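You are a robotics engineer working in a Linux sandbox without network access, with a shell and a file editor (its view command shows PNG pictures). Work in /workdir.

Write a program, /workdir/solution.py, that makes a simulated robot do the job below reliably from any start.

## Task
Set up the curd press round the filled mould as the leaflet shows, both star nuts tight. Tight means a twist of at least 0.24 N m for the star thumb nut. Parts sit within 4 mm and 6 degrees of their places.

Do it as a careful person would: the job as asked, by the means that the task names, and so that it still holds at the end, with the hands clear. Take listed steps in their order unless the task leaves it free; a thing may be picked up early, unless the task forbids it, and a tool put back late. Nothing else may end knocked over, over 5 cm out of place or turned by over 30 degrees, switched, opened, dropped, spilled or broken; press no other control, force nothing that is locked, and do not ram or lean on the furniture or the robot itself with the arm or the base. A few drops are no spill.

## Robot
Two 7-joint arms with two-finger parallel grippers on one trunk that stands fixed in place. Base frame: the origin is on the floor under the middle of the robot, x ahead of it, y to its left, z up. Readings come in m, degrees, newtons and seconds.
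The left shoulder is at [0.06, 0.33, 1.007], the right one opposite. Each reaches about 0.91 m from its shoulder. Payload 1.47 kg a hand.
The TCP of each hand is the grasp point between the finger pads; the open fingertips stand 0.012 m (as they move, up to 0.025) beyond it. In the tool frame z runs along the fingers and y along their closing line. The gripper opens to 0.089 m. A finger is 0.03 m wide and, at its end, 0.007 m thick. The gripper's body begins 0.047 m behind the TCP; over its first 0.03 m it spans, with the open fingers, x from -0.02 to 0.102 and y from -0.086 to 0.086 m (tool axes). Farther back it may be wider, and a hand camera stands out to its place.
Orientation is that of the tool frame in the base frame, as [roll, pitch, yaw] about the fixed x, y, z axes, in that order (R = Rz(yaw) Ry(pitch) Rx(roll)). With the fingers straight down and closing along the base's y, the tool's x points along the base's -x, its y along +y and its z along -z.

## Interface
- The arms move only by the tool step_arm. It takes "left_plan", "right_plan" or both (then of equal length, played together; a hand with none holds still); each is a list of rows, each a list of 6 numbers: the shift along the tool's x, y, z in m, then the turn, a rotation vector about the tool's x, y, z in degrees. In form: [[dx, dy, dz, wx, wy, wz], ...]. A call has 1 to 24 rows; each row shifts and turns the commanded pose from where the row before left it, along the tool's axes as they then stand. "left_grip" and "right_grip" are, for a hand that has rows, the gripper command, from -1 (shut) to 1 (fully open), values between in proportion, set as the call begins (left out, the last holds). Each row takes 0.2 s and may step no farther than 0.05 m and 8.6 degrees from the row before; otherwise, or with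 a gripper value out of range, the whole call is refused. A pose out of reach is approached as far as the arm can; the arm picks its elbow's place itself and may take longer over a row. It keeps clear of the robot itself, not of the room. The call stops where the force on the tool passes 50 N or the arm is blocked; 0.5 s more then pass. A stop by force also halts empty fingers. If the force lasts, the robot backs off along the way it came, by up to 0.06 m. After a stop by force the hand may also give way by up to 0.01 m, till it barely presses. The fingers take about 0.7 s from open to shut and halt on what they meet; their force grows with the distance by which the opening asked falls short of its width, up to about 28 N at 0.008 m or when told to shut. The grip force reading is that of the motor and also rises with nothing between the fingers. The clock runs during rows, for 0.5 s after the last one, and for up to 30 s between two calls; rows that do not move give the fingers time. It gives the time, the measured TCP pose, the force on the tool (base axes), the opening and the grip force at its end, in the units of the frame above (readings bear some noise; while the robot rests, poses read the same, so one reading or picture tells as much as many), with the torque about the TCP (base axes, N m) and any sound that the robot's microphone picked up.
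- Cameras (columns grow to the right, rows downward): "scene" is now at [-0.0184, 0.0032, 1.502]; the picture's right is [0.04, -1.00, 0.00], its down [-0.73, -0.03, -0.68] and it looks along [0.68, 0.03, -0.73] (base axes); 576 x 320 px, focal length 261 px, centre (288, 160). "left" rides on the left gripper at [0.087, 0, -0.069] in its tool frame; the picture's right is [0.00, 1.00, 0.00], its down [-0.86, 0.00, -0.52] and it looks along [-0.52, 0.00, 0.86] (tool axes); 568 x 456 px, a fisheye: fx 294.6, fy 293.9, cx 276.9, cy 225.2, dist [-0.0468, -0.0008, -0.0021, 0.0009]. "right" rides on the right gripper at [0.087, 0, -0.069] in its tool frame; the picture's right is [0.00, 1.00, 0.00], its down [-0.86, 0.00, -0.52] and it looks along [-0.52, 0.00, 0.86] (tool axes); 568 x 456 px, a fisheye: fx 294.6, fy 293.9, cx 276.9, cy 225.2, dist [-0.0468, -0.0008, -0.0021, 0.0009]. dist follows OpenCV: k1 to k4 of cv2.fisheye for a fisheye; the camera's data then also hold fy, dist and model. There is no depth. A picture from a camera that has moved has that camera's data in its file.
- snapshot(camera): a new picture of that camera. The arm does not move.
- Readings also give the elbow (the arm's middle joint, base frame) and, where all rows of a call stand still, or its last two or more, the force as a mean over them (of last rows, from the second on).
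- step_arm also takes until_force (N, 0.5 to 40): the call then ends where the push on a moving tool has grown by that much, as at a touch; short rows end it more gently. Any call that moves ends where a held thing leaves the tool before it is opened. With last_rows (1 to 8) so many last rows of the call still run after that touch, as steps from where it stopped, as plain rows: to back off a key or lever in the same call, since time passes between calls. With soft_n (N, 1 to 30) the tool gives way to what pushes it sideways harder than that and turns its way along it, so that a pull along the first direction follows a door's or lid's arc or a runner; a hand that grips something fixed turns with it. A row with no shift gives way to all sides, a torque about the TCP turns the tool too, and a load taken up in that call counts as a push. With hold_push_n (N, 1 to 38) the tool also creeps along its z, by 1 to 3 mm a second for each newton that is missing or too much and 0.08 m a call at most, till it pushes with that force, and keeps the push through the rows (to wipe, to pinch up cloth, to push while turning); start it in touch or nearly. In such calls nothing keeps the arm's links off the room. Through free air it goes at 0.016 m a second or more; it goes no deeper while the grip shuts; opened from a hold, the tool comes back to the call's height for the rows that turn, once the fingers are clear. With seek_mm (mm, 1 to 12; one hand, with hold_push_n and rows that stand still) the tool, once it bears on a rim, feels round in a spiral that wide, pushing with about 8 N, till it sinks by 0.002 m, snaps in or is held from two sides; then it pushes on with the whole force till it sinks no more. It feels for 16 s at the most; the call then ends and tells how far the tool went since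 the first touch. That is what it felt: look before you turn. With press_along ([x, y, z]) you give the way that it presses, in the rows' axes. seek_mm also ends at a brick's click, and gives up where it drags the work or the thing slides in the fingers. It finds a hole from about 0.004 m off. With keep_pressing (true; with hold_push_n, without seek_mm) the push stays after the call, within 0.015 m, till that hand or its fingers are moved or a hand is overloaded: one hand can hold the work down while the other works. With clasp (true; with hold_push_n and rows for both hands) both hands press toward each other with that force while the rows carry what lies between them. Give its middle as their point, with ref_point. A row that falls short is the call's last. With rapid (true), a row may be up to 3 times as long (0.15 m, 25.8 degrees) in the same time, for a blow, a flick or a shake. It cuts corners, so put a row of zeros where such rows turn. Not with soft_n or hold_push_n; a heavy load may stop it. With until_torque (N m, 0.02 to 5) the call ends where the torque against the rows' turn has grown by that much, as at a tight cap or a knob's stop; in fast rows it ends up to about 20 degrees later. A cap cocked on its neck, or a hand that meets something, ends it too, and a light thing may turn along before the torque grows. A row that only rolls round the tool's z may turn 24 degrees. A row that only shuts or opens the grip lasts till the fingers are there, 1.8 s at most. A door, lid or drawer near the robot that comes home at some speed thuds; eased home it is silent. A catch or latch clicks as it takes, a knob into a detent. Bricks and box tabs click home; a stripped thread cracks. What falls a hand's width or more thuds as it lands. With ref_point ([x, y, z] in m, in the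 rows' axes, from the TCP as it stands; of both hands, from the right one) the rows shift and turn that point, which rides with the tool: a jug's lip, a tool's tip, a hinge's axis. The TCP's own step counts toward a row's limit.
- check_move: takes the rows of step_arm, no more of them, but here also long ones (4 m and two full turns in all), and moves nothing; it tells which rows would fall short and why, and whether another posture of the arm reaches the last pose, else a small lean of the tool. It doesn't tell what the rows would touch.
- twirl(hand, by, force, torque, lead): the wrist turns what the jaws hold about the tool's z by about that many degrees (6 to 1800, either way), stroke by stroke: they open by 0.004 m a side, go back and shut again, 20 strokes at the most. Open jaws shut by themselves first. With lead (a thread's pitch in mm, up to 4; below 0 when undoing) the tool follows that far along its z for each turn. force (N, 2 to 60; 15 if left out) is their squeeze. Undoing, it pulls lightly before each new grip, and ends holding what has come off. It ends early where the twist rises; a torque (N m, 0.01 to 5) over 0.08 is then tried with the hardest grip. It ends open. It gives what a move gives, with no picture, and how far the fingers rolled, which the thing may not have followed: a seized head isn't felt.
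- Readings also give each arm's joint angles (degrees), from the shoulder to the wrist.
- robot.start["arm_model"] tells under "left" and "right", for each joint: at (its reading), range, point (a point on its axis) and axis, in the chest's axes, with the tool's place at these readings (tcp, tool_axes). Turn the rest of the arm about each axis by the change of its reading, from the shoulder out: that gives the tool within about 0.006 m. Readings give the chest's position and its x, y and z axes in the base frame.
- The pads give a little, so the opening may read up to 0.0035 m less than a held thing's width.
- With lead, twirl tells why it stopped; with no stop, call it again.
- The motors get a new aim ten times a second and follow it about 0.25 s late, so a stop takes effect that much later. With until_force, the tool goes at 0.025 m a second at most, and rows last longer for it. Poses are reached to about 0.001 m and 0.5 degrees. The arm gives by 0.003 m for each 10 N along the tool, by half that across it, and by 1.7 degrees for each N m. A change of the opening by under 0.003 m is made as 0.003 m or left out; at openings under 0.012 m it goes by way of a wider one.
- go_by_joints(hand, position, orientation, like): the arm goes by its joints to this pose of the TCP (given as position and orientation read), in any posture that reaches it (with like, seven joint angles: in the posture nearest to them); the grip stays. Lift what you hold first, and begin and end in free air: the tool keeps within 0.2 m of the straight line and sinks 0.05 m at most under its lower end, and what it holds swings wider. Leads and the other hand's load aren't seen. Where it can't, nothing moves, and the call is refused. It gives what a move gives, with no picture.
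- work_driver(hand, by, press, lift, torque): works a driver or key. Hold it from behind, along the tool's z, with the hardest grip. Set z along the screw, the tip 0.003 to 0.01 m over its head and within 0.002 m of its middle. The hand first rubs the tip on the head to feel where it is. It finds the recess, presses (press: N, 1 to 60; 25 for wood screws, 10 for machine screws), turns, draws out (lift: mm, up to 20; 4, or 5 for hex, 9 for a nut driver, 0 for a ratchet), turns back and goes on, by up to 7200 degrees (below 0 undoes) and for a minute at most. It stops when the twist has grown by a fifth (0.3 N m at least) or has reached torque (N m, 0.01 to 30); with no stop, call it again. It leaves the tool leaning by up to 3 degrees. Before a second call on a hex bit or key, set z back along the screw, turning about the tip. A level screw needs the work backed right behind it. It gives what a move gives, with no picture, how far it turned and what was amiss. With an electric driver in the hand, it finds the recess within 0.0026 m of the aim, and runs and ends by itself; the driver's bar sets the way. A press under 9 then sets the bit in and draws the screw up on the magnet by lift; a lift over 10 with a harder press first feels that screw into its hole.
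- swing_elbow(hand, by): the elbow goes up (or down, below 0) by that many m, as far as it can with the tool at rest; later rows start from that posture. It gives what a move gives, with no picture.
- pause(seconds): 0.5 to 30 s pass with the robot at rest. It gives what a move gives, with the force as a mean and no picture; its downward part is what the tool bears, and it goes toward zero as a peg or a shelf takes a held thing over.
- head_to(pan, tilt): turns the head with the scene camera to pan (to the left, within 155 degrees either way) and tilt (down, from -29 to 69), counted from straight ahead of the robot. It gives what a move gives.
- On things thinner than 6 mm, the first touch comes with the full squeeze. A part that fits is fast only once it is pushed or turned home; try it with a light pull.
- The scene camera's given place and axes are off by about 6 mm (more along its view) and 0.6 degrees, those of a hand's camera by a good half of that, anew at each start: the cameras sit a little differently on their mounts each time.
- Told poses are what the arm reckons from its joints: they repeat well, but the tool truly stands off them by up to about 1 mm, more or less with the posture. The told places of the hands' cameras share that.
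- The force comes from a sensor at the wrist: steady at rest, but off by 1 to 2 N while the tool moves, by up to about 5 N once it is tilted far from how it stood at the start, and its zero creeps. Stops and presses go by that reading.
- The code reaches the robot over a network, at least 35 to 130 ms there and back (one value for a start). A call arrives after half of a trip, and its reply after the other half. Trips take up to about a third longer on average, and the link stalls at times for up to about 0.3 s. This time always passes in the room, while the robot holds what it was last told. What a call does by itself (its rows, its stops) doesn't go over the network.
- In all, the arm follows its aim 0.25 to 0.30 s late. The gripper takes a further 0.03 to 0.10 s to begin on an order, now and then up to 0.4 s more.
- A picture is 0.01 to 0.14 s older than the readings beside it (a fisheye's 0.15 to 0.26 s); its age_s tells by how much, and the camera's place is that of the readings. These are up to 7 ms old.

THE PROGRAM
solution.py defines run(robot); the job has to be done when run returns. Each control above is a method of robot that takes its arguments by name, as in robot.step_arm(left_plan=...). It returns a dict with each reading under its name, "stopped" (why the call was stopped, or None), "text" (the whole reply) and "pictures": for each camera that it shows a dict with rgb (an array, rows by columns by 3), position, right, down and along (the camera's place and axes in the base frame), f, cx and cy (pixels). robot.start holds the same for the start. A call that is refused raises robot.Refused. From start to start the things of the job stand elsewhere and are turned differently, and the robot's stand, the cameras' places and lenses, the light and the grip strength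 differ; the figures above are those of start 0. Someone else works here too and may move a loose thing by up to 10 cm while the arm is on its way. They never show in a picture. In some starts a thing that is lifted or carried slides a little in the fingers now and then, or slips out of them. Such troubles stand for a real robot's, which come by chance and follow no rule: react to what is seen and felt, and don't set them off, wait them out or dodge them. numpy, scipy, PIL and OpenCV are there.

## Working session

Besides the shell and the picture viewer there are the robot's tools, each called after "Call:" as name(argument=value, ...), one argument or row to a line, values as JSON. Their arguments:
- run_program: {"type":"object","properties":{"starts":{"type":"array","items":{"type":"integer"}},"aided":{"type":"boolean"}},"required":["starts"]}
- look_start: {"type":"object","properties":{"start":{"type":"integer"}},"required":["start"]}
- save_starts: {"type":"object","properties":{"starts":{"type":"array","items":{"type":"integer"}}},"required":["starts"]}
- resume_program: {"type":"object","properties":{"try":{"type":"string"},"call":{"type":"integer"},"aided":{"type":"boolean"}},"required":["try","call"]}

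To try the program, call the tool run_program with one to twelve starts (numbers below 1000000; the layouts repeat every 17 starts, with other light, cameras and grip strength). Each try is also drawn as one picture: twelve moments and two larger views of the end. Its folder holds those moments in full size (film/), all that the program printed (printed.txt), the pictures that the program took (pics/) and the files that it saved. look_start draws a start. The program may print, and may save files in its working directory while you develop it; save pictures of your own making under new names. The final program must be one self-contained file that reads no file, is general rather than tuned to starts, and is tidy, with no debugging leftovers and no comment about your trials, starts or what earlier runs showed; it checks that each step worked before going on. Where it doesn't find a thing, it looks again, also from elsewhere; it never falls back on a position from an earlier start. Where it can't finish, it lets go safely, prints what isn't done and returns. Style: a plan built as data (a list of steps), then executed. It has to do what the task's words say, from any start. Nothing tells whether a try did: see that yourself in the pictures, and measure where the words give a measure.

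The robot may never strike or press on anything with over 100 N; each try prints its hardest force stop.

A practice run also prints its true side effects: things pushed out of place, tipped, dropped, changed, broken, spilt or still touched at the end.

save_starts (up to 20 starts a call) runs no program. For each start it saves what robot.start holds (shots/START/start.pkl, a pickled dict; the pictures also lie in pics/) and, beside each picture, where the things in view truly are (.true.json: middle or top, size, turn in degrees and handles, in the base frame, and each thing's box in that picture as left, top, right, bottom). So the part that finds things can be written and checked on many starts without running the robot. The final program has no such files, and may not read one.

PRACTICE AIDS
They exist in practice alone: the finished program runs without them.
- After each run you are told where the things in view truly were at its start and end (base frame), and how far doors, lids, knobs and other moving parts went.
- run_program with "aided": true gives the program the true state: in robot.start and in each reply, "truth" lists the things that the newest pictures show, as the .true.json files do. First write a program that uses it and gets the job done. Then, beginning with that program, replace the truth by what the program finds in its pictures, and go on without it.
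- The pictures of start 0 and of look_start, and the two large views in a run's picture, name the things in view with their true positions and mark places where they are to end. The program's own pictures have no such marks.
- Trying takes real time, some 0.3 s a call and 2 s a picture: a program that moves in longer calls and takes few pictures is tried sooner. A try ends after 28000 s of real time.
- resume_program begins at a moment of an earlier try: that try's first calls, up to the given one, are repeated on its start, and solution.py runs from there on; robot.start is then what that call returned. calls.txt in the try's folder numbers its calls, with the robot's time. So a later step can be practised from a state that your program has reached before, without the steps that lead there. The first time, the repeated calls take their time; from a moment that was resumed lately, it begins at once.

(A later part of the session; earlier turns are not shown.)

```bash
cd /workdir && ls runs | tail -9; ./lg 022_start4 "== 5" 70
```

```text
021_start9
022_start0
022_start11
022_start12
022_start16
022_start2
022_start4
022_start7
022_start9
 196 297.6 == 5 put the follower on the curd
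 213 319.1 examined 3 follower [0.719 -0.3045 0.778] t0@0 [[1. -0.5 0.] t0] like 0.77
 213 319.1 take right [0.718 -0.304 0.802 0.001 20. -0.] -> [0.686 0.051 0.882 28.436 20. -0.] fall 0
 228 343.0 held follower [0.7196 -0.3046 0.8222] t1@-22 [[0.4 -0.4 0.8] t0] w 0.0218 d [0.5 -0.4 1.3] [0.3 -1. 0.1] m 0.79
 233 350.7 held follower [0.6861 0.0523 0.8909] t0@155 [[0.9 -0.3 1.1] t1] w 0.0218 d [-0.1 0. 0.1] [0. 0. 0.] m 0.77
 238 358.7 stop r [0.683 0.0513 0.885] F [0.5, -0.4, 0.5] T [0.04, 0.06, 0.0] w 0.0218 force
 238 358.7 release follower [0.6855 0.0528 0.8599] t0@2 [[1.5 -0.8 32.1] t1] rel [1.6 1. 84.]
 249 371.1 review follower [0.685 0.0536 0.8585] t2@39 [[1. -0.6 2.5] t0] rel [2.9 0.1 82.6]
 249 371.1 == 6 put the block over the follower's knob
 263 390.1 examined 3 block [0.7349 -0.383 0.782] t0@0 [[1.1 0. 0.] t0] like 0.59
 263 390.1 take right [0.734 -0.383 0.804 -9.994 20. -0.] -> [0.685 0.053 0.895 28.441 20. -0.] fall 0
 278 414.2 held block [0.7353 -0.3826 0.8244] t1@-31 [[0.7 -0.4 2.6] t0] w 0.0411 d [-2.2 -0.2 2.6] [0.1 -0.7 0.] m 0.62
 283 425.3 held block [0.6854 0.0533 0.9102] t0@-96 [[0.6 -0.3 1.8] t1] w 0.0411 d [0.3 -0.2 -0.2] [0.2 0.1 0.1] m 0.67
 286 431.8 stop r [0.6848 0.0536 0.8975] F [0.3, -0.4, 0.8] T [0.06, 0.03, 0.01] w 0.0411 force
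 286 431.8 release block [0.6852 0.054 0.8728] t0@-105 [[0.8 -1. 39.2] t1] rel [2.1 -0.3 92.8]
 296 442.9 review block [0.6851 0.0537 0.8734] t1@-82 [[0.9 0.3 1.6] t0] rel [2.3 -0.8 93.5]
 296 442.9 == 7 put the cross bar over the rods
 308 455.7 examined 3 bar [0.6642 -0.2273 0.782] t0@0 y-0.1 [[0.8 -0.7 0.] t0 y0.0] like 0.85
 308 455.7 take right [0.638 -0.227 0.803 -0.122 15. -0.] -> [0.661 0.054 0.924 -1.53 15. -0.] fall 0
 319 473.2 held bar [0.6688 -0.2279 0.8256] t0@-142 y-0.3 [[-3.8 -0.1 1.4] t0 y0.0] w 0.0318 d [3.7 -0.2 2.4] [-0. 0. 0.1] m 0.90
 324 480.9 held bar [0.6901 0.053 0.9653] t0@115 y-1.6 [[-6.1 0. 1.7] t0 y-1.0] w 0.0318 d [2.1 0.1 1.1] [0. 0.1 -0.1] m 0.84
 327 483.8 held bar [0.6867 0.0545 0.9668] t0@-51 y-1.6 [[-4.7 -0.5 1.2] t0 y-1.0] w 0.0318 d [-1.7 -0. -1.1] [-0. -0.2 0.] m 0.86
 332 490.2 stop r [0.6577 0.0549 0.9764] F [0.1, -0.7, 1.0] T [0.04, 0.13, 0.02] w 0.0318 force
 333 491.4 stop r [0.6576 0.0548 0.9764] F [0.8, 0.0, 0.7] T [0.03, 0.02, 0.01] w 0.0318 force
 334 499.6 stop r [0.6574 0.0506 0.9593] F [0.1, 0.1, 0.4] T [0.02, 0.0, -0.09] w 0.0318 it sank and bears again, or is held from two sides
 338 504.0 held bar [0.6854 0.0498 0.9575] t3@-140 y-3.9 [[-0.4 -0.8 1.5] t2 y-4.0] w 0.0318 d [-7. 0.1 3.3] [-0.2 -5.7 0.4] m 0.89
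 338 504.0 press False [0.1 0.2 0.1] m 0.14 base [0.6883 0.0545 0.8527] t0@0 y178.5 [[-14.3 17.5 15.3] t7 y11.0]
 338 504.0 TROUBLE the press is no longer where it was
 341 514.8 stop r [0.6939 -0.1831 0.9375] F [-2.8, -4.2, 1.7] T [0.32, 0.07, 0.33] w 0.057 the force on the tool passed its limit at 57 N (the readings are from afte
 342 515.5 stop r [0.696 -0.1887 0.9468] F [-3.9, -5.4, -2.5] T [-0.11, 0.06, 0.47] w 0.0377 force
 342 515.5 release bar [0.7102 -0.2136 0.9234] t5@-170 y-65.4 [[-25.2 262.6 35.6] t2 y-4.0] rel [-29.8 267.3 154.7]
 358 537.9 TROUBLE the right hand was stopped: the arm fell short
 382 561.5 examined 3 bar [0.7168 -0.2115 0.795] t7@-41 y124.5 [[1.2 -0.5 1.] t7 y-55.0] like 0.89
 382 561.5 take right [0.718 -0.212 0.816 -54.631 17.778 -1.984] -> [0.687 0.055 0.925 -1.521 25. -0.] fall 0
 387 569.8 TROUBLE the bar is no longer where it was
 399 582.4 examined 3 bar [0.728 -0.2164 0.782] t0@0 y133.4 [[1. -0.6 14.] t7 y-47.0] like 0.55
 399 582.4 take right [0.727 -0.215 0.803 -46.568 25. -0.] -> [0.687 0.055 0.925 -1.521 25. -0.] fall 0
 411 599.0 stop r [0.7293 -0.2126 0.8437] F [0.6, -0.5, 0.3] T [0.06, 0.11, -0.01] w 0.044 force
 411 599.0 TROUBLE the fingers met something on their way to the bar
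 423 612.6 RESURVEY
 450 645.3 press False [-0.1 -0.3 0.] m 0.00 base [0.6882 0.0542 0.8527] t0@0 y178.9 [[-18.2 -143.2 1.3] t0 y74.0]
 450 645.3 found bar [0.723 -0.2378 0.7886] t3@-4 y148.4 [[3. -0.2 7.4] t7 y-33.0]
 450 645.3 found nut [0.5931 -0.3999 0.77] t0@0 [[-0.1 -3.1 0.] t0]
 450 645.3 found nut [0.6533 -0.4043 0.77] t0@0 [[0.7 -2.7 0.] t0]
 450 645.3 found collar [0.5431 -0.1712 0.768] t0@0 [[-0.1 -1.8 0.] t0]
 450 645.3 found collar [0.573 -0.2118 0.7688] t14@-4 [[2. -2.2 -0.8] t0]
 463 672.5 examined 3 bar [0.7241 -0.2373 0.7909] t4@-23 y147.8 [[-18.1 52.3 5.1] t7 y-41.0] like 0.39
 463 672.5 take right [0.724 -0.237 0.812 -31.93 21.289 -0.649] -> [0.686 0.054 0.925 -1.107 25. -0.] fall 0
 468 680.1 TROUBLE the bar is no longer where it was
 491 704.4 TROUBLE the right hand was stopped: the arm fell short
 494 708.1 TROUBLE the right hand was stopped: the arm fell short
 494 708.1 TROUBLE the right hand was stopped: the arm fell short
 495 712.1 END cpu 87
```

View /workdir/runs/022_start4/film.png

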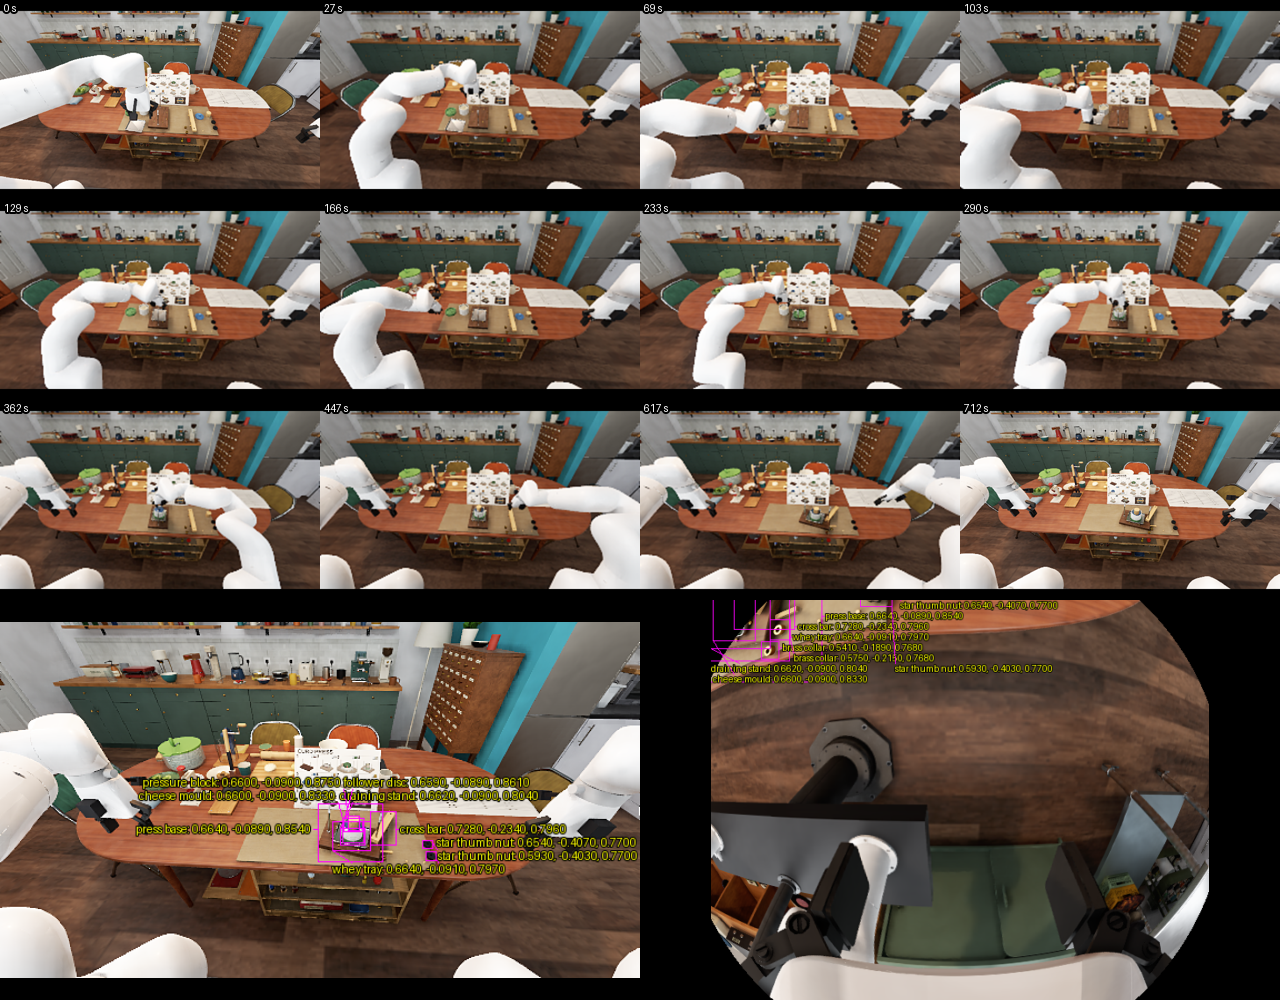

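```bash
cd /workdir; wc -l src/*.py; cat src/a_geometry.py src/b_shapes.py
```

```text
  109 src/a_geometry.py
  211 src/b_shapes.py
  303 src/c_vision.py
  189 src/d_scene.py
  255 src/e_planning.py
  132 src/f_hands.py
  460 src/g_job.py
 1659 total
"""Sets up the curd press round the filled mould and tightens both star nuts.

The parts are found by fitting their outlines to the hand cameras' pictures. For each part a grasp
is sought that reaches, and keeps clear of everything, both where it lies and where it goes.
Lengths are in m and angles in degrees; a pose is a 4 x 4 matrix in the base frame.
"""
import collections
import contextlib
import copy
import itertools
from dataclasses import dataclass, replace
from functools import cached_property

import cv2
import numpy as np
from scipy.sparse.csgraph import dijkstra
from scipy.spatial.transform import Rotation

# ---------------------------------------------------------------- geometry

UP = np.array([0.0, 0.0, 1.0])
norm = np.linalg.norm


class Trouble(Exception):
    """A move or a look did not work out; the step may be tried again."""


def turn(vector):
    return Rotation.from_rotvec(np.array(vector, float), degrees=True).as_matrix()


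def turn_of(matrix):
    return Rotation.from_matrix(matrix[..., :3, :3]).as_rotvec(degrees=True)


def wrap(angle):
    return (angle + 180) % 360 - 180


def toward(angle):
    angle = np.radians(angle)
    return np.stack([np.cos(angle), np.sin(angle), 0 * angle], -1)


def bearing(vector):
    return np.degrees(np.arctan2(vector[..., 1], vector[..., 0]))


def angle_between(a, b):
    return np.degrees(np.arctan2(norm(np.cross(a, b), axis=-1), (a * b).sum(-1)))


def across(vector, axis):
    """The direction of the part of a vector that is square to a unit axis."""
    square = vector - axis * (vector * axis).sum(-1, keepdims=True)
    return square / (norm(square, axis=-1, keepdims=True) + 1e-12)


def pose(position=(0, 0, 0), axes=np.eye(3)):
    position = np.asarray(position, float)
    result = np.zeros(np.broadcast_shapes(position.shape[:-1], axes.shape[:-2]) + (4, 4))
    result[..., :3, :3], result[..., :3, 3], result[..., 3, 3] = axes, position, 1
    return result


def upright(position, yaw=0.0):
    return pose(position, turn(np.multiply.outer(yaw, UP)))


def shifted(frame, shift):
    return pose(frame[..., :3, 3] + shift, frame[..., :3, :3])


def turned(frame, vector, pivot):
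    axes = turn(vector)
    return pose(pivot - axes @ pivot, axes) @ frame


def inverse(frame):
    return np.linalg.inv(frame)


def carry(frame, points):
    """Points given in a frame, in the axes that the frame is given in."""
    points = np.asarray(points, float)
    if points.ndim == 1:
        return frame[..., :3, :3] @ points + frame[..., :3, 3]
    return points @ np.swapaxes(frame[..., :3, :3], -1, -2) + frame[..., None, :3, 3]


def lattice(xs, ys, z):
    return np.stack(np.broadcast_arrays(xs[:, None], ys, z), -1)


def tool_at(station):
    """The tool's pose at a station: x, y, z, the heading of the camera's side, tilt toward it and roll."""
    station = np.asarray(station, float)
    angles = (station[..., 3:] * [1, -1, 1] + [0, 0, 180]).reshape(-1, 3)
    axes = Rotation.from_euler("ZYX", angles, degrees=True).as_matrix()
    return pose(station[..., :3], axes.reshape(station.shape[:-1] + (3, 3)))


def station_of(tool):
    tilt = np.degrees(np.arcsin(np.clip(tool[..., 2, 0], -1, 1)))
    roll = np.degrees(np.arctan2(-tool[..., 2, 1], -tool[..., 2, 2]))
    return np.concatenate([tool[..., :3, 3], np.stack([bearing(tool[..., :3, 0]), tilt, roll], -1)], -1)


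# ---------------------------------------------------------------- shapes

TABLE_TOP = 0.75
BOARD_TOP = 0.761
ROD_OFFSET, ROD_TOP = 0.1, 0.186
FULL_OPENING = 0.089


@dataclass(frozen=True)
class Prism:
    """An upright prism with a rounded rectangle as its section, hollow if it has a wall.

    The letters of edges name those that show in pictures: T and B the outer top and bottom,
    t and b the inner top and bottom, S the sides.
    """
    half_x: float
    half_y: float
    bottom: float
    top: float
    edges: str = "TBS"
    corner: float = 0.0
    wall: float = 1.0
    at: tuple = (0.0, 0.0)
    lobes: float = 0.0
    solid: bool = True

    def outline(self, inset, height):
        """Points round the section at a height, and tangents as long as the points' spacing."""
        corner = max(self.corner - inset, 0)
        half = np.array([self.half_x - inset, self.half_y - inset, 0])
        points, tangents = [], []
        for side in range(4):
            out, along = toward(90 * side), toward(90 * side + 90)
            straight = abs(half @ along) - corner
            count = int(round(2 * straight / max(0.004, half.max() / 20)))
            steps = straight * (2 * np.arange(count) + 1 - count) / max(count, 1)
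            points.append(out * abs(half @ out) + np.outer(steps, along))
            tangents.append(np.tile(along * 2 * straight / max(count, 1), (count, 1)))
            count = 14 if self.lobes else int(np.ceil(min(14, 2 + corner / 0.0028))) * (corner > 0)
            angles = 90 * (side + (np.arange(count) + 0.5) / max(count, 1))
            wave = np.radians(7 * angles)[:, None]
            radius = corner + self.lobes * (np.cos(wave) - 1)
            tangent = radius * toward(angles + 90) - 7 * self.lobes * np.sin(wave) * toward(angles)
            points.append((half - corner) * (out + along) + radius * toward(angles))
            tangents.append(tangent * np.pi / 2 / max(count, 1))
        return np.vstack(points) + [*self.at, height], np.vstack(tangents)


def disc(radius, bottom, top, edges="TBS", **more):
    return Prism(radius, radius, bottom, top, edges, corner=radius, **more)


def mirrored(x, y):
    return sorted({(i * x, j * y) for i in (-1, 1) for j in (-1, 1)})


class Shape:
    """Prisms in a part's own frame, whose origin is in the middle of its underside.

    It looks the same after a turn by period (0: by any angle). One that tumbles may be met in any
    attitude; one that is reversible serves either way up. Beyond sure_reach, a search in a single
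    picture may take one of its edges for another.
    """

    def __init__(self, colour, *prisms, period=0.0, tumbles=False, reversible=False, sure_reach=0.009):
        self.colour, self.prisms, self.period = colour, prisms, period
        self.tumbles, self.reversible, self.sure_reach = tumbles, reversible, sure_reach
        self.height = max(prism.top for prism in prisms)
        outlines = [prism.outline(prism.wall if edge in "tb" else 0, prism.top if edge in "Tt" else prism.bottom)
                    for prism in prisms for edge in prism.edges if edge != "S"]
        self.points, self.tangents = (np.vstack(column) for column in zip(*outlines))
        self.rims = np.vstack([prism.outline(0, height)[0] for prism in prisms for height in (prism.bottom, prism.top)])
        self.radius = norm(self.rims[:, :2], axis=1).max()
        solids = np.array([[*p.at, p.half_x, p.half_y, p.corner, p.wall, p.bottom, p.top] for p in prisms if p.solid])
        self.at, self.half = solids[:, :2], solids[:, 2:4]
        self.corner, self.wall, self.bottom, self.top = solids[:, 4:].T
        self.bound = np.hypot(self.radius, self.height / 2)
        spread = np.random.default_rng(0).uniform([-1, -1, 0], 1, (9000, 3)) * [self.radius, self.radius, self.height]
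        self.core = spread[self.distance(spread) < -0.001][:150]
        self.flip = pose(UP * self.height, turn([180, 0, 0]))

    def section(self, offset, prism=slice(None)):
        """Signed distance from the outside of each prism's section, or of one."""
        corner = self.corner[prism]
        x, y = (np.abs(offset[..., i]) - self.half[prism, i] + corner for i in (0, 1))
        return np.hypot(np.maximum(x, 0), np.maximum(y, 0)) + np.minimum(np.maximum(x, y), 0) - corner

    def distance(self, points):
        across = self.section(points[..., None, :2] - self.at)
        across = np.maximum(across, -across - self.wall)
        along = np.maximum(self.bottom - points[..., 2:], points[..., 2:] - self.top)
        outside = np.hypot(np.maximum(across, 0), np.maximum(along, 0))
        return (outside + np.minimum(np.maximum(across, along), 0)).min(-1)

    def hides(self, points, eye, slack=0.0003):
        """Which points have some of this shape between them and the eye."""
        ray = eye - points
        rise = np.where(np.abs(ray[:, 2:]) < 1e-9, 1e-9, ray[:, 2:])
        low, high = (self.bottom + slack - points[:, 2:]) / rise, (self.top - slack - points[:, 2:]) / rise
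        first, last = np.maximum(np.minimum(low, high), 0), np.minimum(np.maximum(low, high), 1)
        offset, run = points[:, None, :2] - self.at, ray[:, None, :2]
        nearest = -(offset * run / self.half ** 2).sum(-1) / ((run / self.half) ** 2).sum(-1).clip(1e-12)
        a, b, c = (self.section(offset + run * t[..., None]) for t in (first, last, np.clip(nearest, first, last)))
        enters, meets_wall = np.minimum(np.minimum(a, b), c) < -slack, np.maximum(a, b) > slack - self.wall
        return ((first < last) & enters & meets_wall).any(1)

    def edges(self, eye):
        """All edge points and tangents, with the sides of round prisms as seen from the eye."""
        points, tangents = [self.points], [self.tangents]
        for prism in self.prisms:
            offset = eye - [*prism.at, eye[2]]
            if "S" in prism.edges and prism.corner == prism.half_x and norm(offset) > 1.2 * prism.corner:
                angles = bearing(offset) + np.degrees(np.arccos(prism.corner / norm(offset))) * np.array([-1, 1])
                heights = np.linspace(prism.bottom, prism.top, int(min(20, 3 + (prism.top - prism.bottom) / 0.003)))[1:-1]
                side = prism.corner * toward(angles)[:, None] + [*prism.at, 0] + np.outer(heights, UP)
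                points.append(side.reshape(-1, 3))
                tangents.append(np.tile(UP * (heights[0] - prism.bottom), (2 * len(heights), 1)))
        return np.vstack(points), np.vstack(tangents)


SHAPES = {
    "board": Shape("buff", Prism(0.165, 0.395, 0, 0.011, "T"),
                   *[Prism(0.005, 0.026, 0.011, 0.023, "", at=(x, -0.209)) for x in (-0.095, 0.025)],
                   *[disc(0.0035, 0.011, 0.021, "", at=(-0.135, y)) for y in (-0.28, -0.35)], period=180),
    "base": Shape("red wood", Prism(0.1243, 0.0794, 0, 0.028, "T"),
                  *[disc(0.004, 0.028, ROD_TOP, "TS", at=at) for at in mirrored(ROD_OFFSET, 0)],
                  *[disc(0.007, 0.028, 0.034, "T", at=at) for at in mirrored(ROD_OFFSET, 0)],
                  *[disc(0.003, 0.028, 0.036, "T", at=at) for at in mirrored(0.076, 0.035) + mirrored(0.04, 0.066)],
                  period=180),
    "tray": Shape("white", Prism(0.0696, 0.0596, 0, 0.0152, "Tt", corner=0.005, wall=0.0029),
                  Prism(0.067, 0.057, 0, 0.004, ""),
                  *[disc(0.0025, 0.004, 0.0115, "TBS", at=at) for at in mirrored(0.038, 0.038)], period=180, sure_reach=0.001),
    "stand": Shape("green", disc(0.0493, 0, 0.022, "TBtS", wall=0.0053), disc(0.044, 0, 0.0075, ""),
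                   *[disc(radius, 0, 0.0075, "Tt", wall=0.0026, solid=False) for radius in (0.019, 0.029, 0.039)], tumbles=True),
    "mould": Shape("white", disc(0.0425, 0, 0.065, "TBtS", wall=0.003), disc(0.0395, 0, 0.0435, "T")),
    "follower": Shape("blue", disc(0.038, 0, 0.01), disc(0.0107, 0.01, 0.034), tumbles=True),
    "block": Shape("pale wood", disc(0.0206, 0, 0.028, "TBbS", wall=0.0088), disc(0.0206, 0.028, 0.042, "TS"), tumbles=True),
    "bar": Shape("pale wood", Prism(0.12, 0.016, 0, 0.018, "TB"),
                 *[disc(0.0053, 0, 0.018, "T", at=at, solid=False) for at in mirrored(ROD_OFFSET, 0)],
                 period=180, reversible=True),
    "collar": Shape("brass", disc(0.009, 0, 0.014, "TBtbS", wall=0.0042), tumbles=True, reversible=True),
    "nut": Shape("black", disc(0.009, 0, 0.006, "B"), disc(0.0173, 0.006, 0.018, ""),
                 disc(0.0185, 0.006, 0.018, "TB", lobes=0.0012, solid=False),
                 disc(0.004, 0, 0.018, "TB", solid=False), period=360 / 7, tumbles=True),
}


@dataclass(eq=False)
class Part:
    kind: str
    pose: np.ndarray
    seated: bool = False

    @property
    def shape(self):
        return SHAPES[self.kind]

    @property
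    def middle(self):
        return carry(self.pose, UP * self.shape.height / 2)

    @property
    def tilt(self):
        return angle_between(self.pose[:3, 2], UP)

    @property
    def overturned(self):
        return self.tilt > 125 and not self.shape.reversible

    def distance(self, points):
        return self.shape.distance(carry(inverse(self.pose), points))

    def collides(self, others):
        """Whether it takes up much of the same room as one of the others."""
        core = carry(self.pose, self.shape.core)
        return any(norm(other.middle - self.middle) < 1.3 * self.shape.half.min(1).max() if other.kind == self.kind
                   else other.kind != "board" and (other.distance(core) < 0).mean() > 0.25 for other in others)

    def hides(self, points, eye):
        back = inverse(self.pose)
        return self.shape.hides(carry(back, points), carry(back, eye))


def finger_reach(opening):
    """How far the fingertips stand beyond the TCP."""
    return np.sqrt(0.0567 ** 2 - ((opening - 0.0165) / 2) ** 2) - 0.0313


def finger_balls(opening):
    """The fingers, their links and the gripper's front as balls (x, y, z, radius) in the tool frame."""
    half, tip = opening / 2, finger_reach(opening)
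    knuckle = np.array([0, 0.043 + 0.37 * opening, -0.043 - 0.2 * opening - 1.8 * opening ** 2, 0.011])
    root = np.array([0, half + 0.008, tip - 0.05, 0.012])
    side = [(x, half + 0.0035, tip - back, 0.0035) for x in np.linspace(-0.0115, 0.0115, 5) for back in (0.0035, 0.009)]
    side += [(x, half + 0.0035, tip - back, 0.0035) for x in (-0.0115, 0.0115) for back in (0.016, 0.023, 0.03, 0.037)]
    side += [(x, half + 0.0065, tip - back, 0.0065) for x in (-0.004, 0.004) for back in (0.016, 0.025, 0.034)]
    side += [root, (root + knuckle) / 2, knuckle, (0, 0.03, -0.07, 0.023)]
    side += [(x, y, -0.057, 0.01) for x in (-0.013, 0.013) for y in (0.008, 0.024, 0.04)]
    return np.vstack([side, np.array(side) * [1, -1, 1, 1]])


BODY_BALLS = np.array([(0, 0, -0.07, 0.023), (0, 0.022, -0.1, 0.03), (0, -0.022, -0.1, 0.03),
                       (0, 0.012, -0.135, 0.037), (0, -0.012, -0.135, 0.037), (0, 0, -0.18, 0.042), (0, 0, -0.24, 0.047),
                       (0.089, 0, -0.083, 0.021), (0.066, 0, -0.104, 0.01), (0.048, 0, -0.116, 0.01),
                       *[(-0.043, y, z, 0.015) for y in (-0.011, 0.011) for z in (-0.093, -0.112)]])


def hand_balls(opening):
    return np.vstack([finger_balls(opening), BODY_BALLS])
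```

```bash
cd /workdir; cat src/c_vision.py
```

```text
# ---------------------------------------------------------------- pictures and outline fitting

# Mean and spread of log(red / green), log(green / blue) and log brightness, measured from the board's own.
COLOURS = {
    "buff": [((0, 0, -0.05), (0.04, 0.04, 0.15))],
    "red wood": [((0.22, 0.04, -0.3), (0.11, 0.08, 0.3))],
    "pale wood": [((-0.05, 0.01, 0.3), (0.05, 0.04, 0.12)), ((0.01, 0.11, 0.08), (0.04, 0.05, 0.13)),
                  ((0.11, 0.22, -0.17), (0.05, 0.04, 0.15))],
    "brass": [((0.04, 0.38, -0.2), (0.08, 0.11, 0.3)), ((0.18, 0.68, -0.95), (0.1, 0.18, 0.35))],
    "green": [((-0.35, 0.08, -0.1), (0.09, 0.09, 0.3))],
    "blue": [((-0.47, -0.47, -0.05), (0.13, 0.11, 0.3))],
    "black": [((-0.11, -0.22, -1.1), (0.08, 0.09, 0.35))],
    "white": [((-0.13, -0.21, 0.3), (0.04, 0.07, 0.25))],
}

CAMERA_PLACE, CAMERA_DIP = (0.087, 0, -0.069), 31

# How far a fit may be expected to shift (x, y, z) and turn (about x, y, z) a part.
LEVEL = (0.01, 0.01, 0, 0, 0, 5)
FREE = (0.01, 0.01, 0.004, 10, 10, 10)
IN_HAND = (0.002, 0.001, 0.0003, 0.7, 1, 0.7)


def shades(rgb):
    red, green, blue = np.moveaxis(np.log(rgb + 8), -1, 0)
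    return np.stack([red - green, green - blue, (red + green + blue) / 3], -1)


def sample(image, pixels):
    return cv2.remap(image, pixels.astype(np.float32), None, cv2.INTER_LINEAR, borderMode=cv2.BORDER_REPLICATE)


def contrast(slope):
    return slope ** 2 / (slope ** 2 + 6 ** 2)


def screens(part, eye, others):
    """The parts that may stand between an eye and a part."""
    ray = eye - part.middle
    for other in others:
        offset = other.middle - part.middle
        gap = norm(offset - ray * np.clip(offset @ ray / (ray @ ray), 0, 1))
        if other is not part and gap < part.shape.bound + other.shape.bound:
            yield other


class View:
    """A hand camera's picture, with the camera's pose put right by the correction of its mount."""

    def __init__(self, picture, tool, opening, mount):
        u, _, v = np.linalg.svd(np.array([picture["right"], picture["down"], picture["along"]], float).T)
        self.told, self.tool, self.opening = pose(carry(tool, CAMERA_PLACE), u @ v), tool, opening
        self.camera = self.told @ mount
        self.focal = np.array([picture["f"], picture["fy"]])
        self.centre = np.array([picture["cx"], picture["cy"]])
        self.lens = np.r_[picture["dist"][::-1], 1]
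        self.image = cv2.GaussianBlur(picture["rgb"].astype(np.float32), (0, 0), 0.7)
        self.board_shade = None

    @property
    def eye(self):
        return self.camera[:3, 3]

    @cached_property
    def grain(self):
        """The edges' strength and doubled direction at each pixel."""
        gx, gy = (cv2.Sobel(self.image, -1, i, 1 - i) / 8 for i in (1, 0))
        tensor = np.dstack([(gx * gx - gy * gy).sum(2), 2 * (gx * gy).sum(2)])
        size = norm(tensor, axis=2, keepdims=True) + 1e-6
        return tensor / size * contrast(np.sqrt(size))

    @cached_property
    def colours(self):
        """For each colour, how likely each pixel is to have it."""
        picture = shades(self.image) - self.board_shade
        odds = {name: sum(np.exp(-(((picture - mean) / spread) ** 2).sum(2) / 2) / np.sqrt(spread.prod())
                          for mean, spread in np.float32(variants)) for name, variants in COLOURS.items()}
        total = sum(odds.values()) + 1e-4
        return {name: share / total for name, share in odds.items()}

    @cached_property
    def free(self):
        """The pixels that the hand leaves free."""
        rows, columns = np.indices(self.image.shape[:2])
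        mask = self.frames(np.dstack([columns, rows])).astype(np.float32)
        balls = finger_balls(self.opening)
        centres = carry(self.tool, balls[:, :3])
        for pixel, size in zip(self.project(centres), (balls[:, 3] + 0.003) / norm(centres - self.eye, axis=1)):
            cv2.circle(mask, [int(value) for value in pixel], int(1.1 * size * self.focal[0]), 0, -1)
        return mask

    def balance(self, points, former):
        """Takes the commonest light shade at the points as the board's, or the former one if few of them show."""
        pixels = self.project(points)[None]
        samples = shades(sample(self.image, pixels)[sample(self.free, pixels) > 0.5])
        self.board_shade = former
        if len(samples) > 60:
            alike = norm(samples[:, None, :2] - samples[::5, :2], axis=2) < 0.04
            lightness = np.exp(2 * np.minimum(samples[:, 2], np.percentile(samples[:, 2], 65)))
            self.board_shade = np.median(samples[alike[:, (lightness @ alike).argmax()]], 0)
        return self.board_shade

    def project(self, points):
        local = (points - self.eye) @ self.camera[:3, :3]
        off_axis = np.hypot(local[..., 0], local[..., 1]) + 1e-12
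        angle = np.arctan2(off_axis, local[..., 2])
        scale = angle * np.polyval(self.lens, angle ** 2) / off_axis
        return local[..., :2] * scale[..., None] * self.focal + self.centre

    def frames(self, pixels):
        inside = (pixels > 5) & (pixels < [self.image.shape[1] - 6, self.centre[1] + 0.5 * self.focal[1]])
        return inside.all(-1) & (norm(pixels - self.centre, axis=-1) < 0.95 * self.focal[0])

    def sees(self, points, parts):
        """Which points are in the picture and hidden neither by the hand nor by a part."""
        seen = self.frames(self.project(points))
        balls, ray = finger_balls(self.opening), points - self.eye
        centres, length = carry(self.tool, balls[:, :3]) - self.eye, norm(ray, axis=1, keepdims=True)
        along = ray @ centres.T / length
        passes = (centres ** 2).sum(1) - along ** 2 < (balls[:, 3] + 0.0015) ** 2
        seen &= ~(passes & (along < length + 0.002)).any(1)
        for part in parts:
            seen &= ~part.hides(points, self.eye)
        return seen

    def outline(self, part, others):
        """The points and tangents of the part's visible edges."""
        points, tangents = part.shape.edges(carry(inverse(part.pose), self.eye))
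        points, tangents = carry(part.pose, points), tangents @ part.pose[:3, :3].T
        seen = self.sees(points, [part, *screens(part, self.eye, others)])
        return points[seen], tangents[seen]

    def trace(self, points, tangents):
        """Pixels of edge points, the edges' normals and lengths there, and how the pixels move with the points."""
        pixels = self.project(points)
        flow = (self.project(points[:, None] + 1e-5 * np.eye(3)) - pixels[:, None]) / 1e-5
        along = np.einsum("ni,nij->nj", tangents, flow)
        lengths = norm(along, axis=1).clip(1e-9)
        return pixels, along[:, ::-1] * [1, -1] / lengths[:, None], lengths, flow

    def agreement(self, pixels, normals):
        """How much of an edge with that normal the picture has at each pixel, from -1 to 1."""
        spot = np.clip(np.rint(pixels).astype(int), 0, np.array(self.image.shape[1::-1]) - 1)
        grain = self.grain[spot[..., 1], spot[..., 0]]
        return grain[..., 0] * (normals[:, 0] ** 2 - normals[:, 1] ** 2) + grain[..., 1] * 2 * normals.prod(1)

    def nearest_edges(self, pixels, normals, reach):
        """Distance along each normal to the likeliest edge within reach, and that edge's weight."""
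        steps = np.arange(-2 * reach - 2, 2 * reach + 3) / 2
        line = pixels[:, None] + steps[:, None] * normals[:, None]
        aside = 0.8 * normals[:, None, ::-1] * [1, -1]
        slope = norm(np.gradient(sample(self.image, line + aside) + sample(self.image, line - aside), axis=1), axis=2)
        before, here, after = slope[:, :-2], slope[:, 1:-1], slope[:, 2:]
        worth = ((here >= before) & (here > after)) * np.sqrt(here) * np.exp(-(steps[1:-1] / reach) ** 2)
        best = np.arange(len(pixels)), worth.argmax(1)
        fine = (before - after)[best] / np.minimum((before - 2 * here + after)[best], -1e-6) / 4
        return steps[1:-1][best[1]] + fine.clip(-0.5, 0.5), contrast(here[best]) * (worth[best] > 0)

    def equations(self, points, tangents, pivot, reach):
        """Weighted linear equations for the shift, and the turn about pivot, that put the points on edges."""
        if not len(points):
            return np.zeros((0, 7))
        pixels, normals, lengths, flow = self.trace(points, tangents)
        miss, weight = self.nearest_edges(pixels, normals, reach)
        pull = np.einsum("nij,nj->ni", flow, normals)
        weight = np.sqrt(weight * np.minimum(lengths / 4, 1) / (1 + (3 * miss / reach) ** 2))
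        return np.c_[pull, np.radians(np.cross(points - pivot, pull)), miss] * weight[:, None]


def solve(equations, moved, freedom):
    """The least squares step, given how far the unknowns have moved already and how far they may."""
    a, b = equations[:, :-1] * freedom, equations[:, -1]
    return freedom * np.linalg.solve(a.T @ a + np.eye(len(freedom)), a.T @ b - moved / np.maximum(freedom, 1e-12))


def nudged(frame, step, pivot):
    return shifted(turned(frame, step[3:], pivot), step[:3])


def match(part, views, others):
    """How well the part's outline agrees with the pictures (0 to 1), and for how many pixels it runs there.

    Edges that coincide in a picture count once.
    """
    total, length = 0, 15
    for view in views:
        pixels, normals, lengths, _ = view.trace(*view.outline(part, others))
        offsets = pixels[:, None] - pixels
        in_line = (np.abs((offsets * normals).sum(2)) < 1.8) * np.maximum(1 - norm(offsets, axis=2) / 10, 0)
        lengths = lengths * np.minimum(np.maximum(lengths, 10) / (in_line @ lengths), 1)
        total, length = total + view.agreement(pixels, normals) @ lengths, length + lengths.sum()
    return total / length, length


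def sweep(part, views, others, reach, turns=((0, 0, 0),), plane=np.eye(3)[:2], stride=1.3):
    """Moves the part to the best of all shifts in a plane, within reach, and of the given turns about its middle."""
    step = min(norm(view.eye - part.middle) / view.focal[0] for view in views) * stride
    line = np.arange(-int(reach / step), int(reach / step) + 1) * step
    shifts = lattice(line, line, 0).reshape(-1, 3)[:, :2] @ plane
    shifts = shifts[norm(shifts, axis=1) <= reach]
    best = -np.inf, part.pose
    for vector in turns:
        trial = Part(part.kind, turned(part.pose, vector, part.middle))
        total, length = -norm(shifts, axis=1), 15
        for view in views:
            points, tangents = view.outline(trial, [other for other in others if other is not part])
            every = 1 + len(points) // 120
            pixels, normals, lengths, flow = view.trace(points[::every], tangents[::every] * every)
            total += view.agreement(pixels + np.tensordot(shifts, flow, (1, 1)), normals) @ lengths
            length += lengths.sum()
        if total.max() / length > best[0]:
            best = total.max() / length, shifted(trial.pose, shifts[total.argmax()])
    part.pose = best[1]
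    return best[0]


def spins(part):
    """The turns about its own axis that a search for a roughly known part has to try."""
    period = part.shape.period
    return np.outer({0: [0], 180: np.arange(-3, 4, 1.5)}.get(period, np.arange(6) * period / 6), part.pose[:3, 2])


def fit(parts, views, others, freedom, reaches=(4, 3, 3, 2, 2), axes=np.eye(3)):
    """Refines the pose of parts that move as one, with their freedom given in the axes."""
    moved, freedom, both = np.zeros(6), np.array(freedom), np.kron(np.eye(2), axes)
    for reach in reaches:
        pivot = parts[0].middle
        rows = np.vstack([view.equations(*view.outline(part, others), pivot, reach) for view in views for part in parts])
        step = solve(np.c_[rows[:, :6] @ both, rows[:, 6]], moved, freedom)
        for part in parts:
            part.pose = nudged(part.pose, both @ step, pivot)
        moved += step


def fit_held(part, view, others):
    """Fits the pose of a part that may have slid, swung or sagged in the fingers; of like fits the nearest wins."""
    closing, fits = view.tool[:3, 1], []
    ray = across(part.middle - view.eye, closing)
    axes, pads = np.c_[np.cross(closing, ray), closing, ray], carry(view.tool, (0, 0, finger_reach(view.opening) - 0.006))
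    sag = np.cross(UP, part.middle - pads) * 45
    for swing, sags, drop in itertools.product((0, -5, 5, -11, 11), range(1 + 5 * (norm(sag) > 1.5)), (0, 0.004)):
        trial = Part(part.kind, shifted(turned(part.pose, swing * closing + sags * sag, pads), -UP * drop))
        turns = spins(trial) if part.kind == "nut" else [0 * UP]
        sweep(trial, [view], others, part.shape.sure_reach, turns, axes.T[:2] * [[1], [0.4]], stride=1)
        fit([trial], [view], others, IN_HAND, axes=axes)
        change = norm(trial.middle - part.middle) / 0.001 + angle_between(trial.pose[:3, 2], part.pose[:3, 2])
        fits.append((match(trial, [view], others)[0] - 0.012 * change, trial.pose))
    part.pose = max(fits, key=lambda find: find[0])[1]


def finger_outline(view):
    """Points and tangents of the open fingers' outline as their own camera sees it."""
    half, tip = view.opening / 2, finger_reach(view.opening)
    lines = [((0.015, half + 0.007, tip - 0.006), (0.015, half + 0.007, tip - 0.03), 16),
             ((0.0135, half + 0.003, tip - 0.0008), (0.0135, half + 0.006, tip - 0.0008), 4),
             ((0.009, half, tip - 0.001), (-0.009, half, tip - 0.001), 12),
             ((-0.014, half, tip - 0.006), (-0.014, half, tip - 0.028), 12)]
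    points = np.vstack([np.linspace(*line) for line in lines])
    tangents = np.vstack([np.tile(np.subtract(b, a) / n, (n, 1)) for a, b, n in lines])
    points, tangents = (np.vstack([rows, rows * [1, -1, 1]]) for rows in (points, tangents))
    return carry(view.tool, points), tangents @ view.tool[:3, :3].T


def spot_fingers(views):
    """A view that shows the dark fingers clearly, with the camera shifted so that they are where it shows them."""
    clear = copy.copy(views[0])
    clear.image = np.max([view.image for view in views], 0)
    points, tangents = finger_outline(clear)
    across, along = np.arange(-0.012, 0.0121, 0.0008), np.arange(-0.018, 0.0181, 0.0012)
    shifts = np.array(list(itertools.product(across, across, along))) @ clear.camera[:3, :3].T
    normals = clear.trace(points, tangents)[1]
    scores = [clear.agreement(clear.project(points - chunk[:, None]), normals).mean(1) for chunk in np.array_split(shifts, 30)]
    clear.camera = shifted(clear.camera, shifts[np.concatenate(scores).argmax()])
    return clear


def calibrate(fingers, views, parts):
    """The correction of a camera's mount that fits its pictures to the fingers and to parts that lie level."""
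    parts = [copy.copy(part) for part in parts]
    mount = inverse(fingers.told) @ fingers.camera
    freedom = np.r_[0.01, 0.01, 0.01, [0.5 if parts else 0.1] * 2, 0.4, np.tile(LEVEL, len(parts))]
    moved = np.zeros(len(freedom))
    for reach in (4, 4, 3, 3, 2, 2):
        blocks = []
        for view, index in [(fingers, -1), *itertools.product(views, range(len(parts)))]:
            view.camera = view.told @ mount
            outline = finger_outline(view) if index < 0 else view.outline(parts[index], parts)
            rows = view.equations(*outline, view.eye, reach) * (3 if index < 0 else 1)
            block = np.zeros((len(rows), len(freedom) + 1))
            block[:, :6], block[:, -1] = -rows[:, :6] @ np.kron(np.eye(2), view.camera[:3, :3]), rows[:, 6]
            if index >= 0:
                rows[:, 3:6] += np.radians(np.cross(view.eye - parts[index].middle, rows[:, :3]))
                block[:, 6 * index + 6:6 * index + 12] = rows[:, :6]
            blocks.append(block)
        step = solve(np.vstack(blocks), moved, freedom)
        mount, moved = mount @ pose(step[:3], turn(step[3:6])), moved + step
        for part, own in zip(parts, step[6:].reshape(-1, 6)):
            part.pose = nudged(part.pose, own, part.middle)
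    for view in (fingers, *views):
        view.camera = view.told @ mount
    return mount
```

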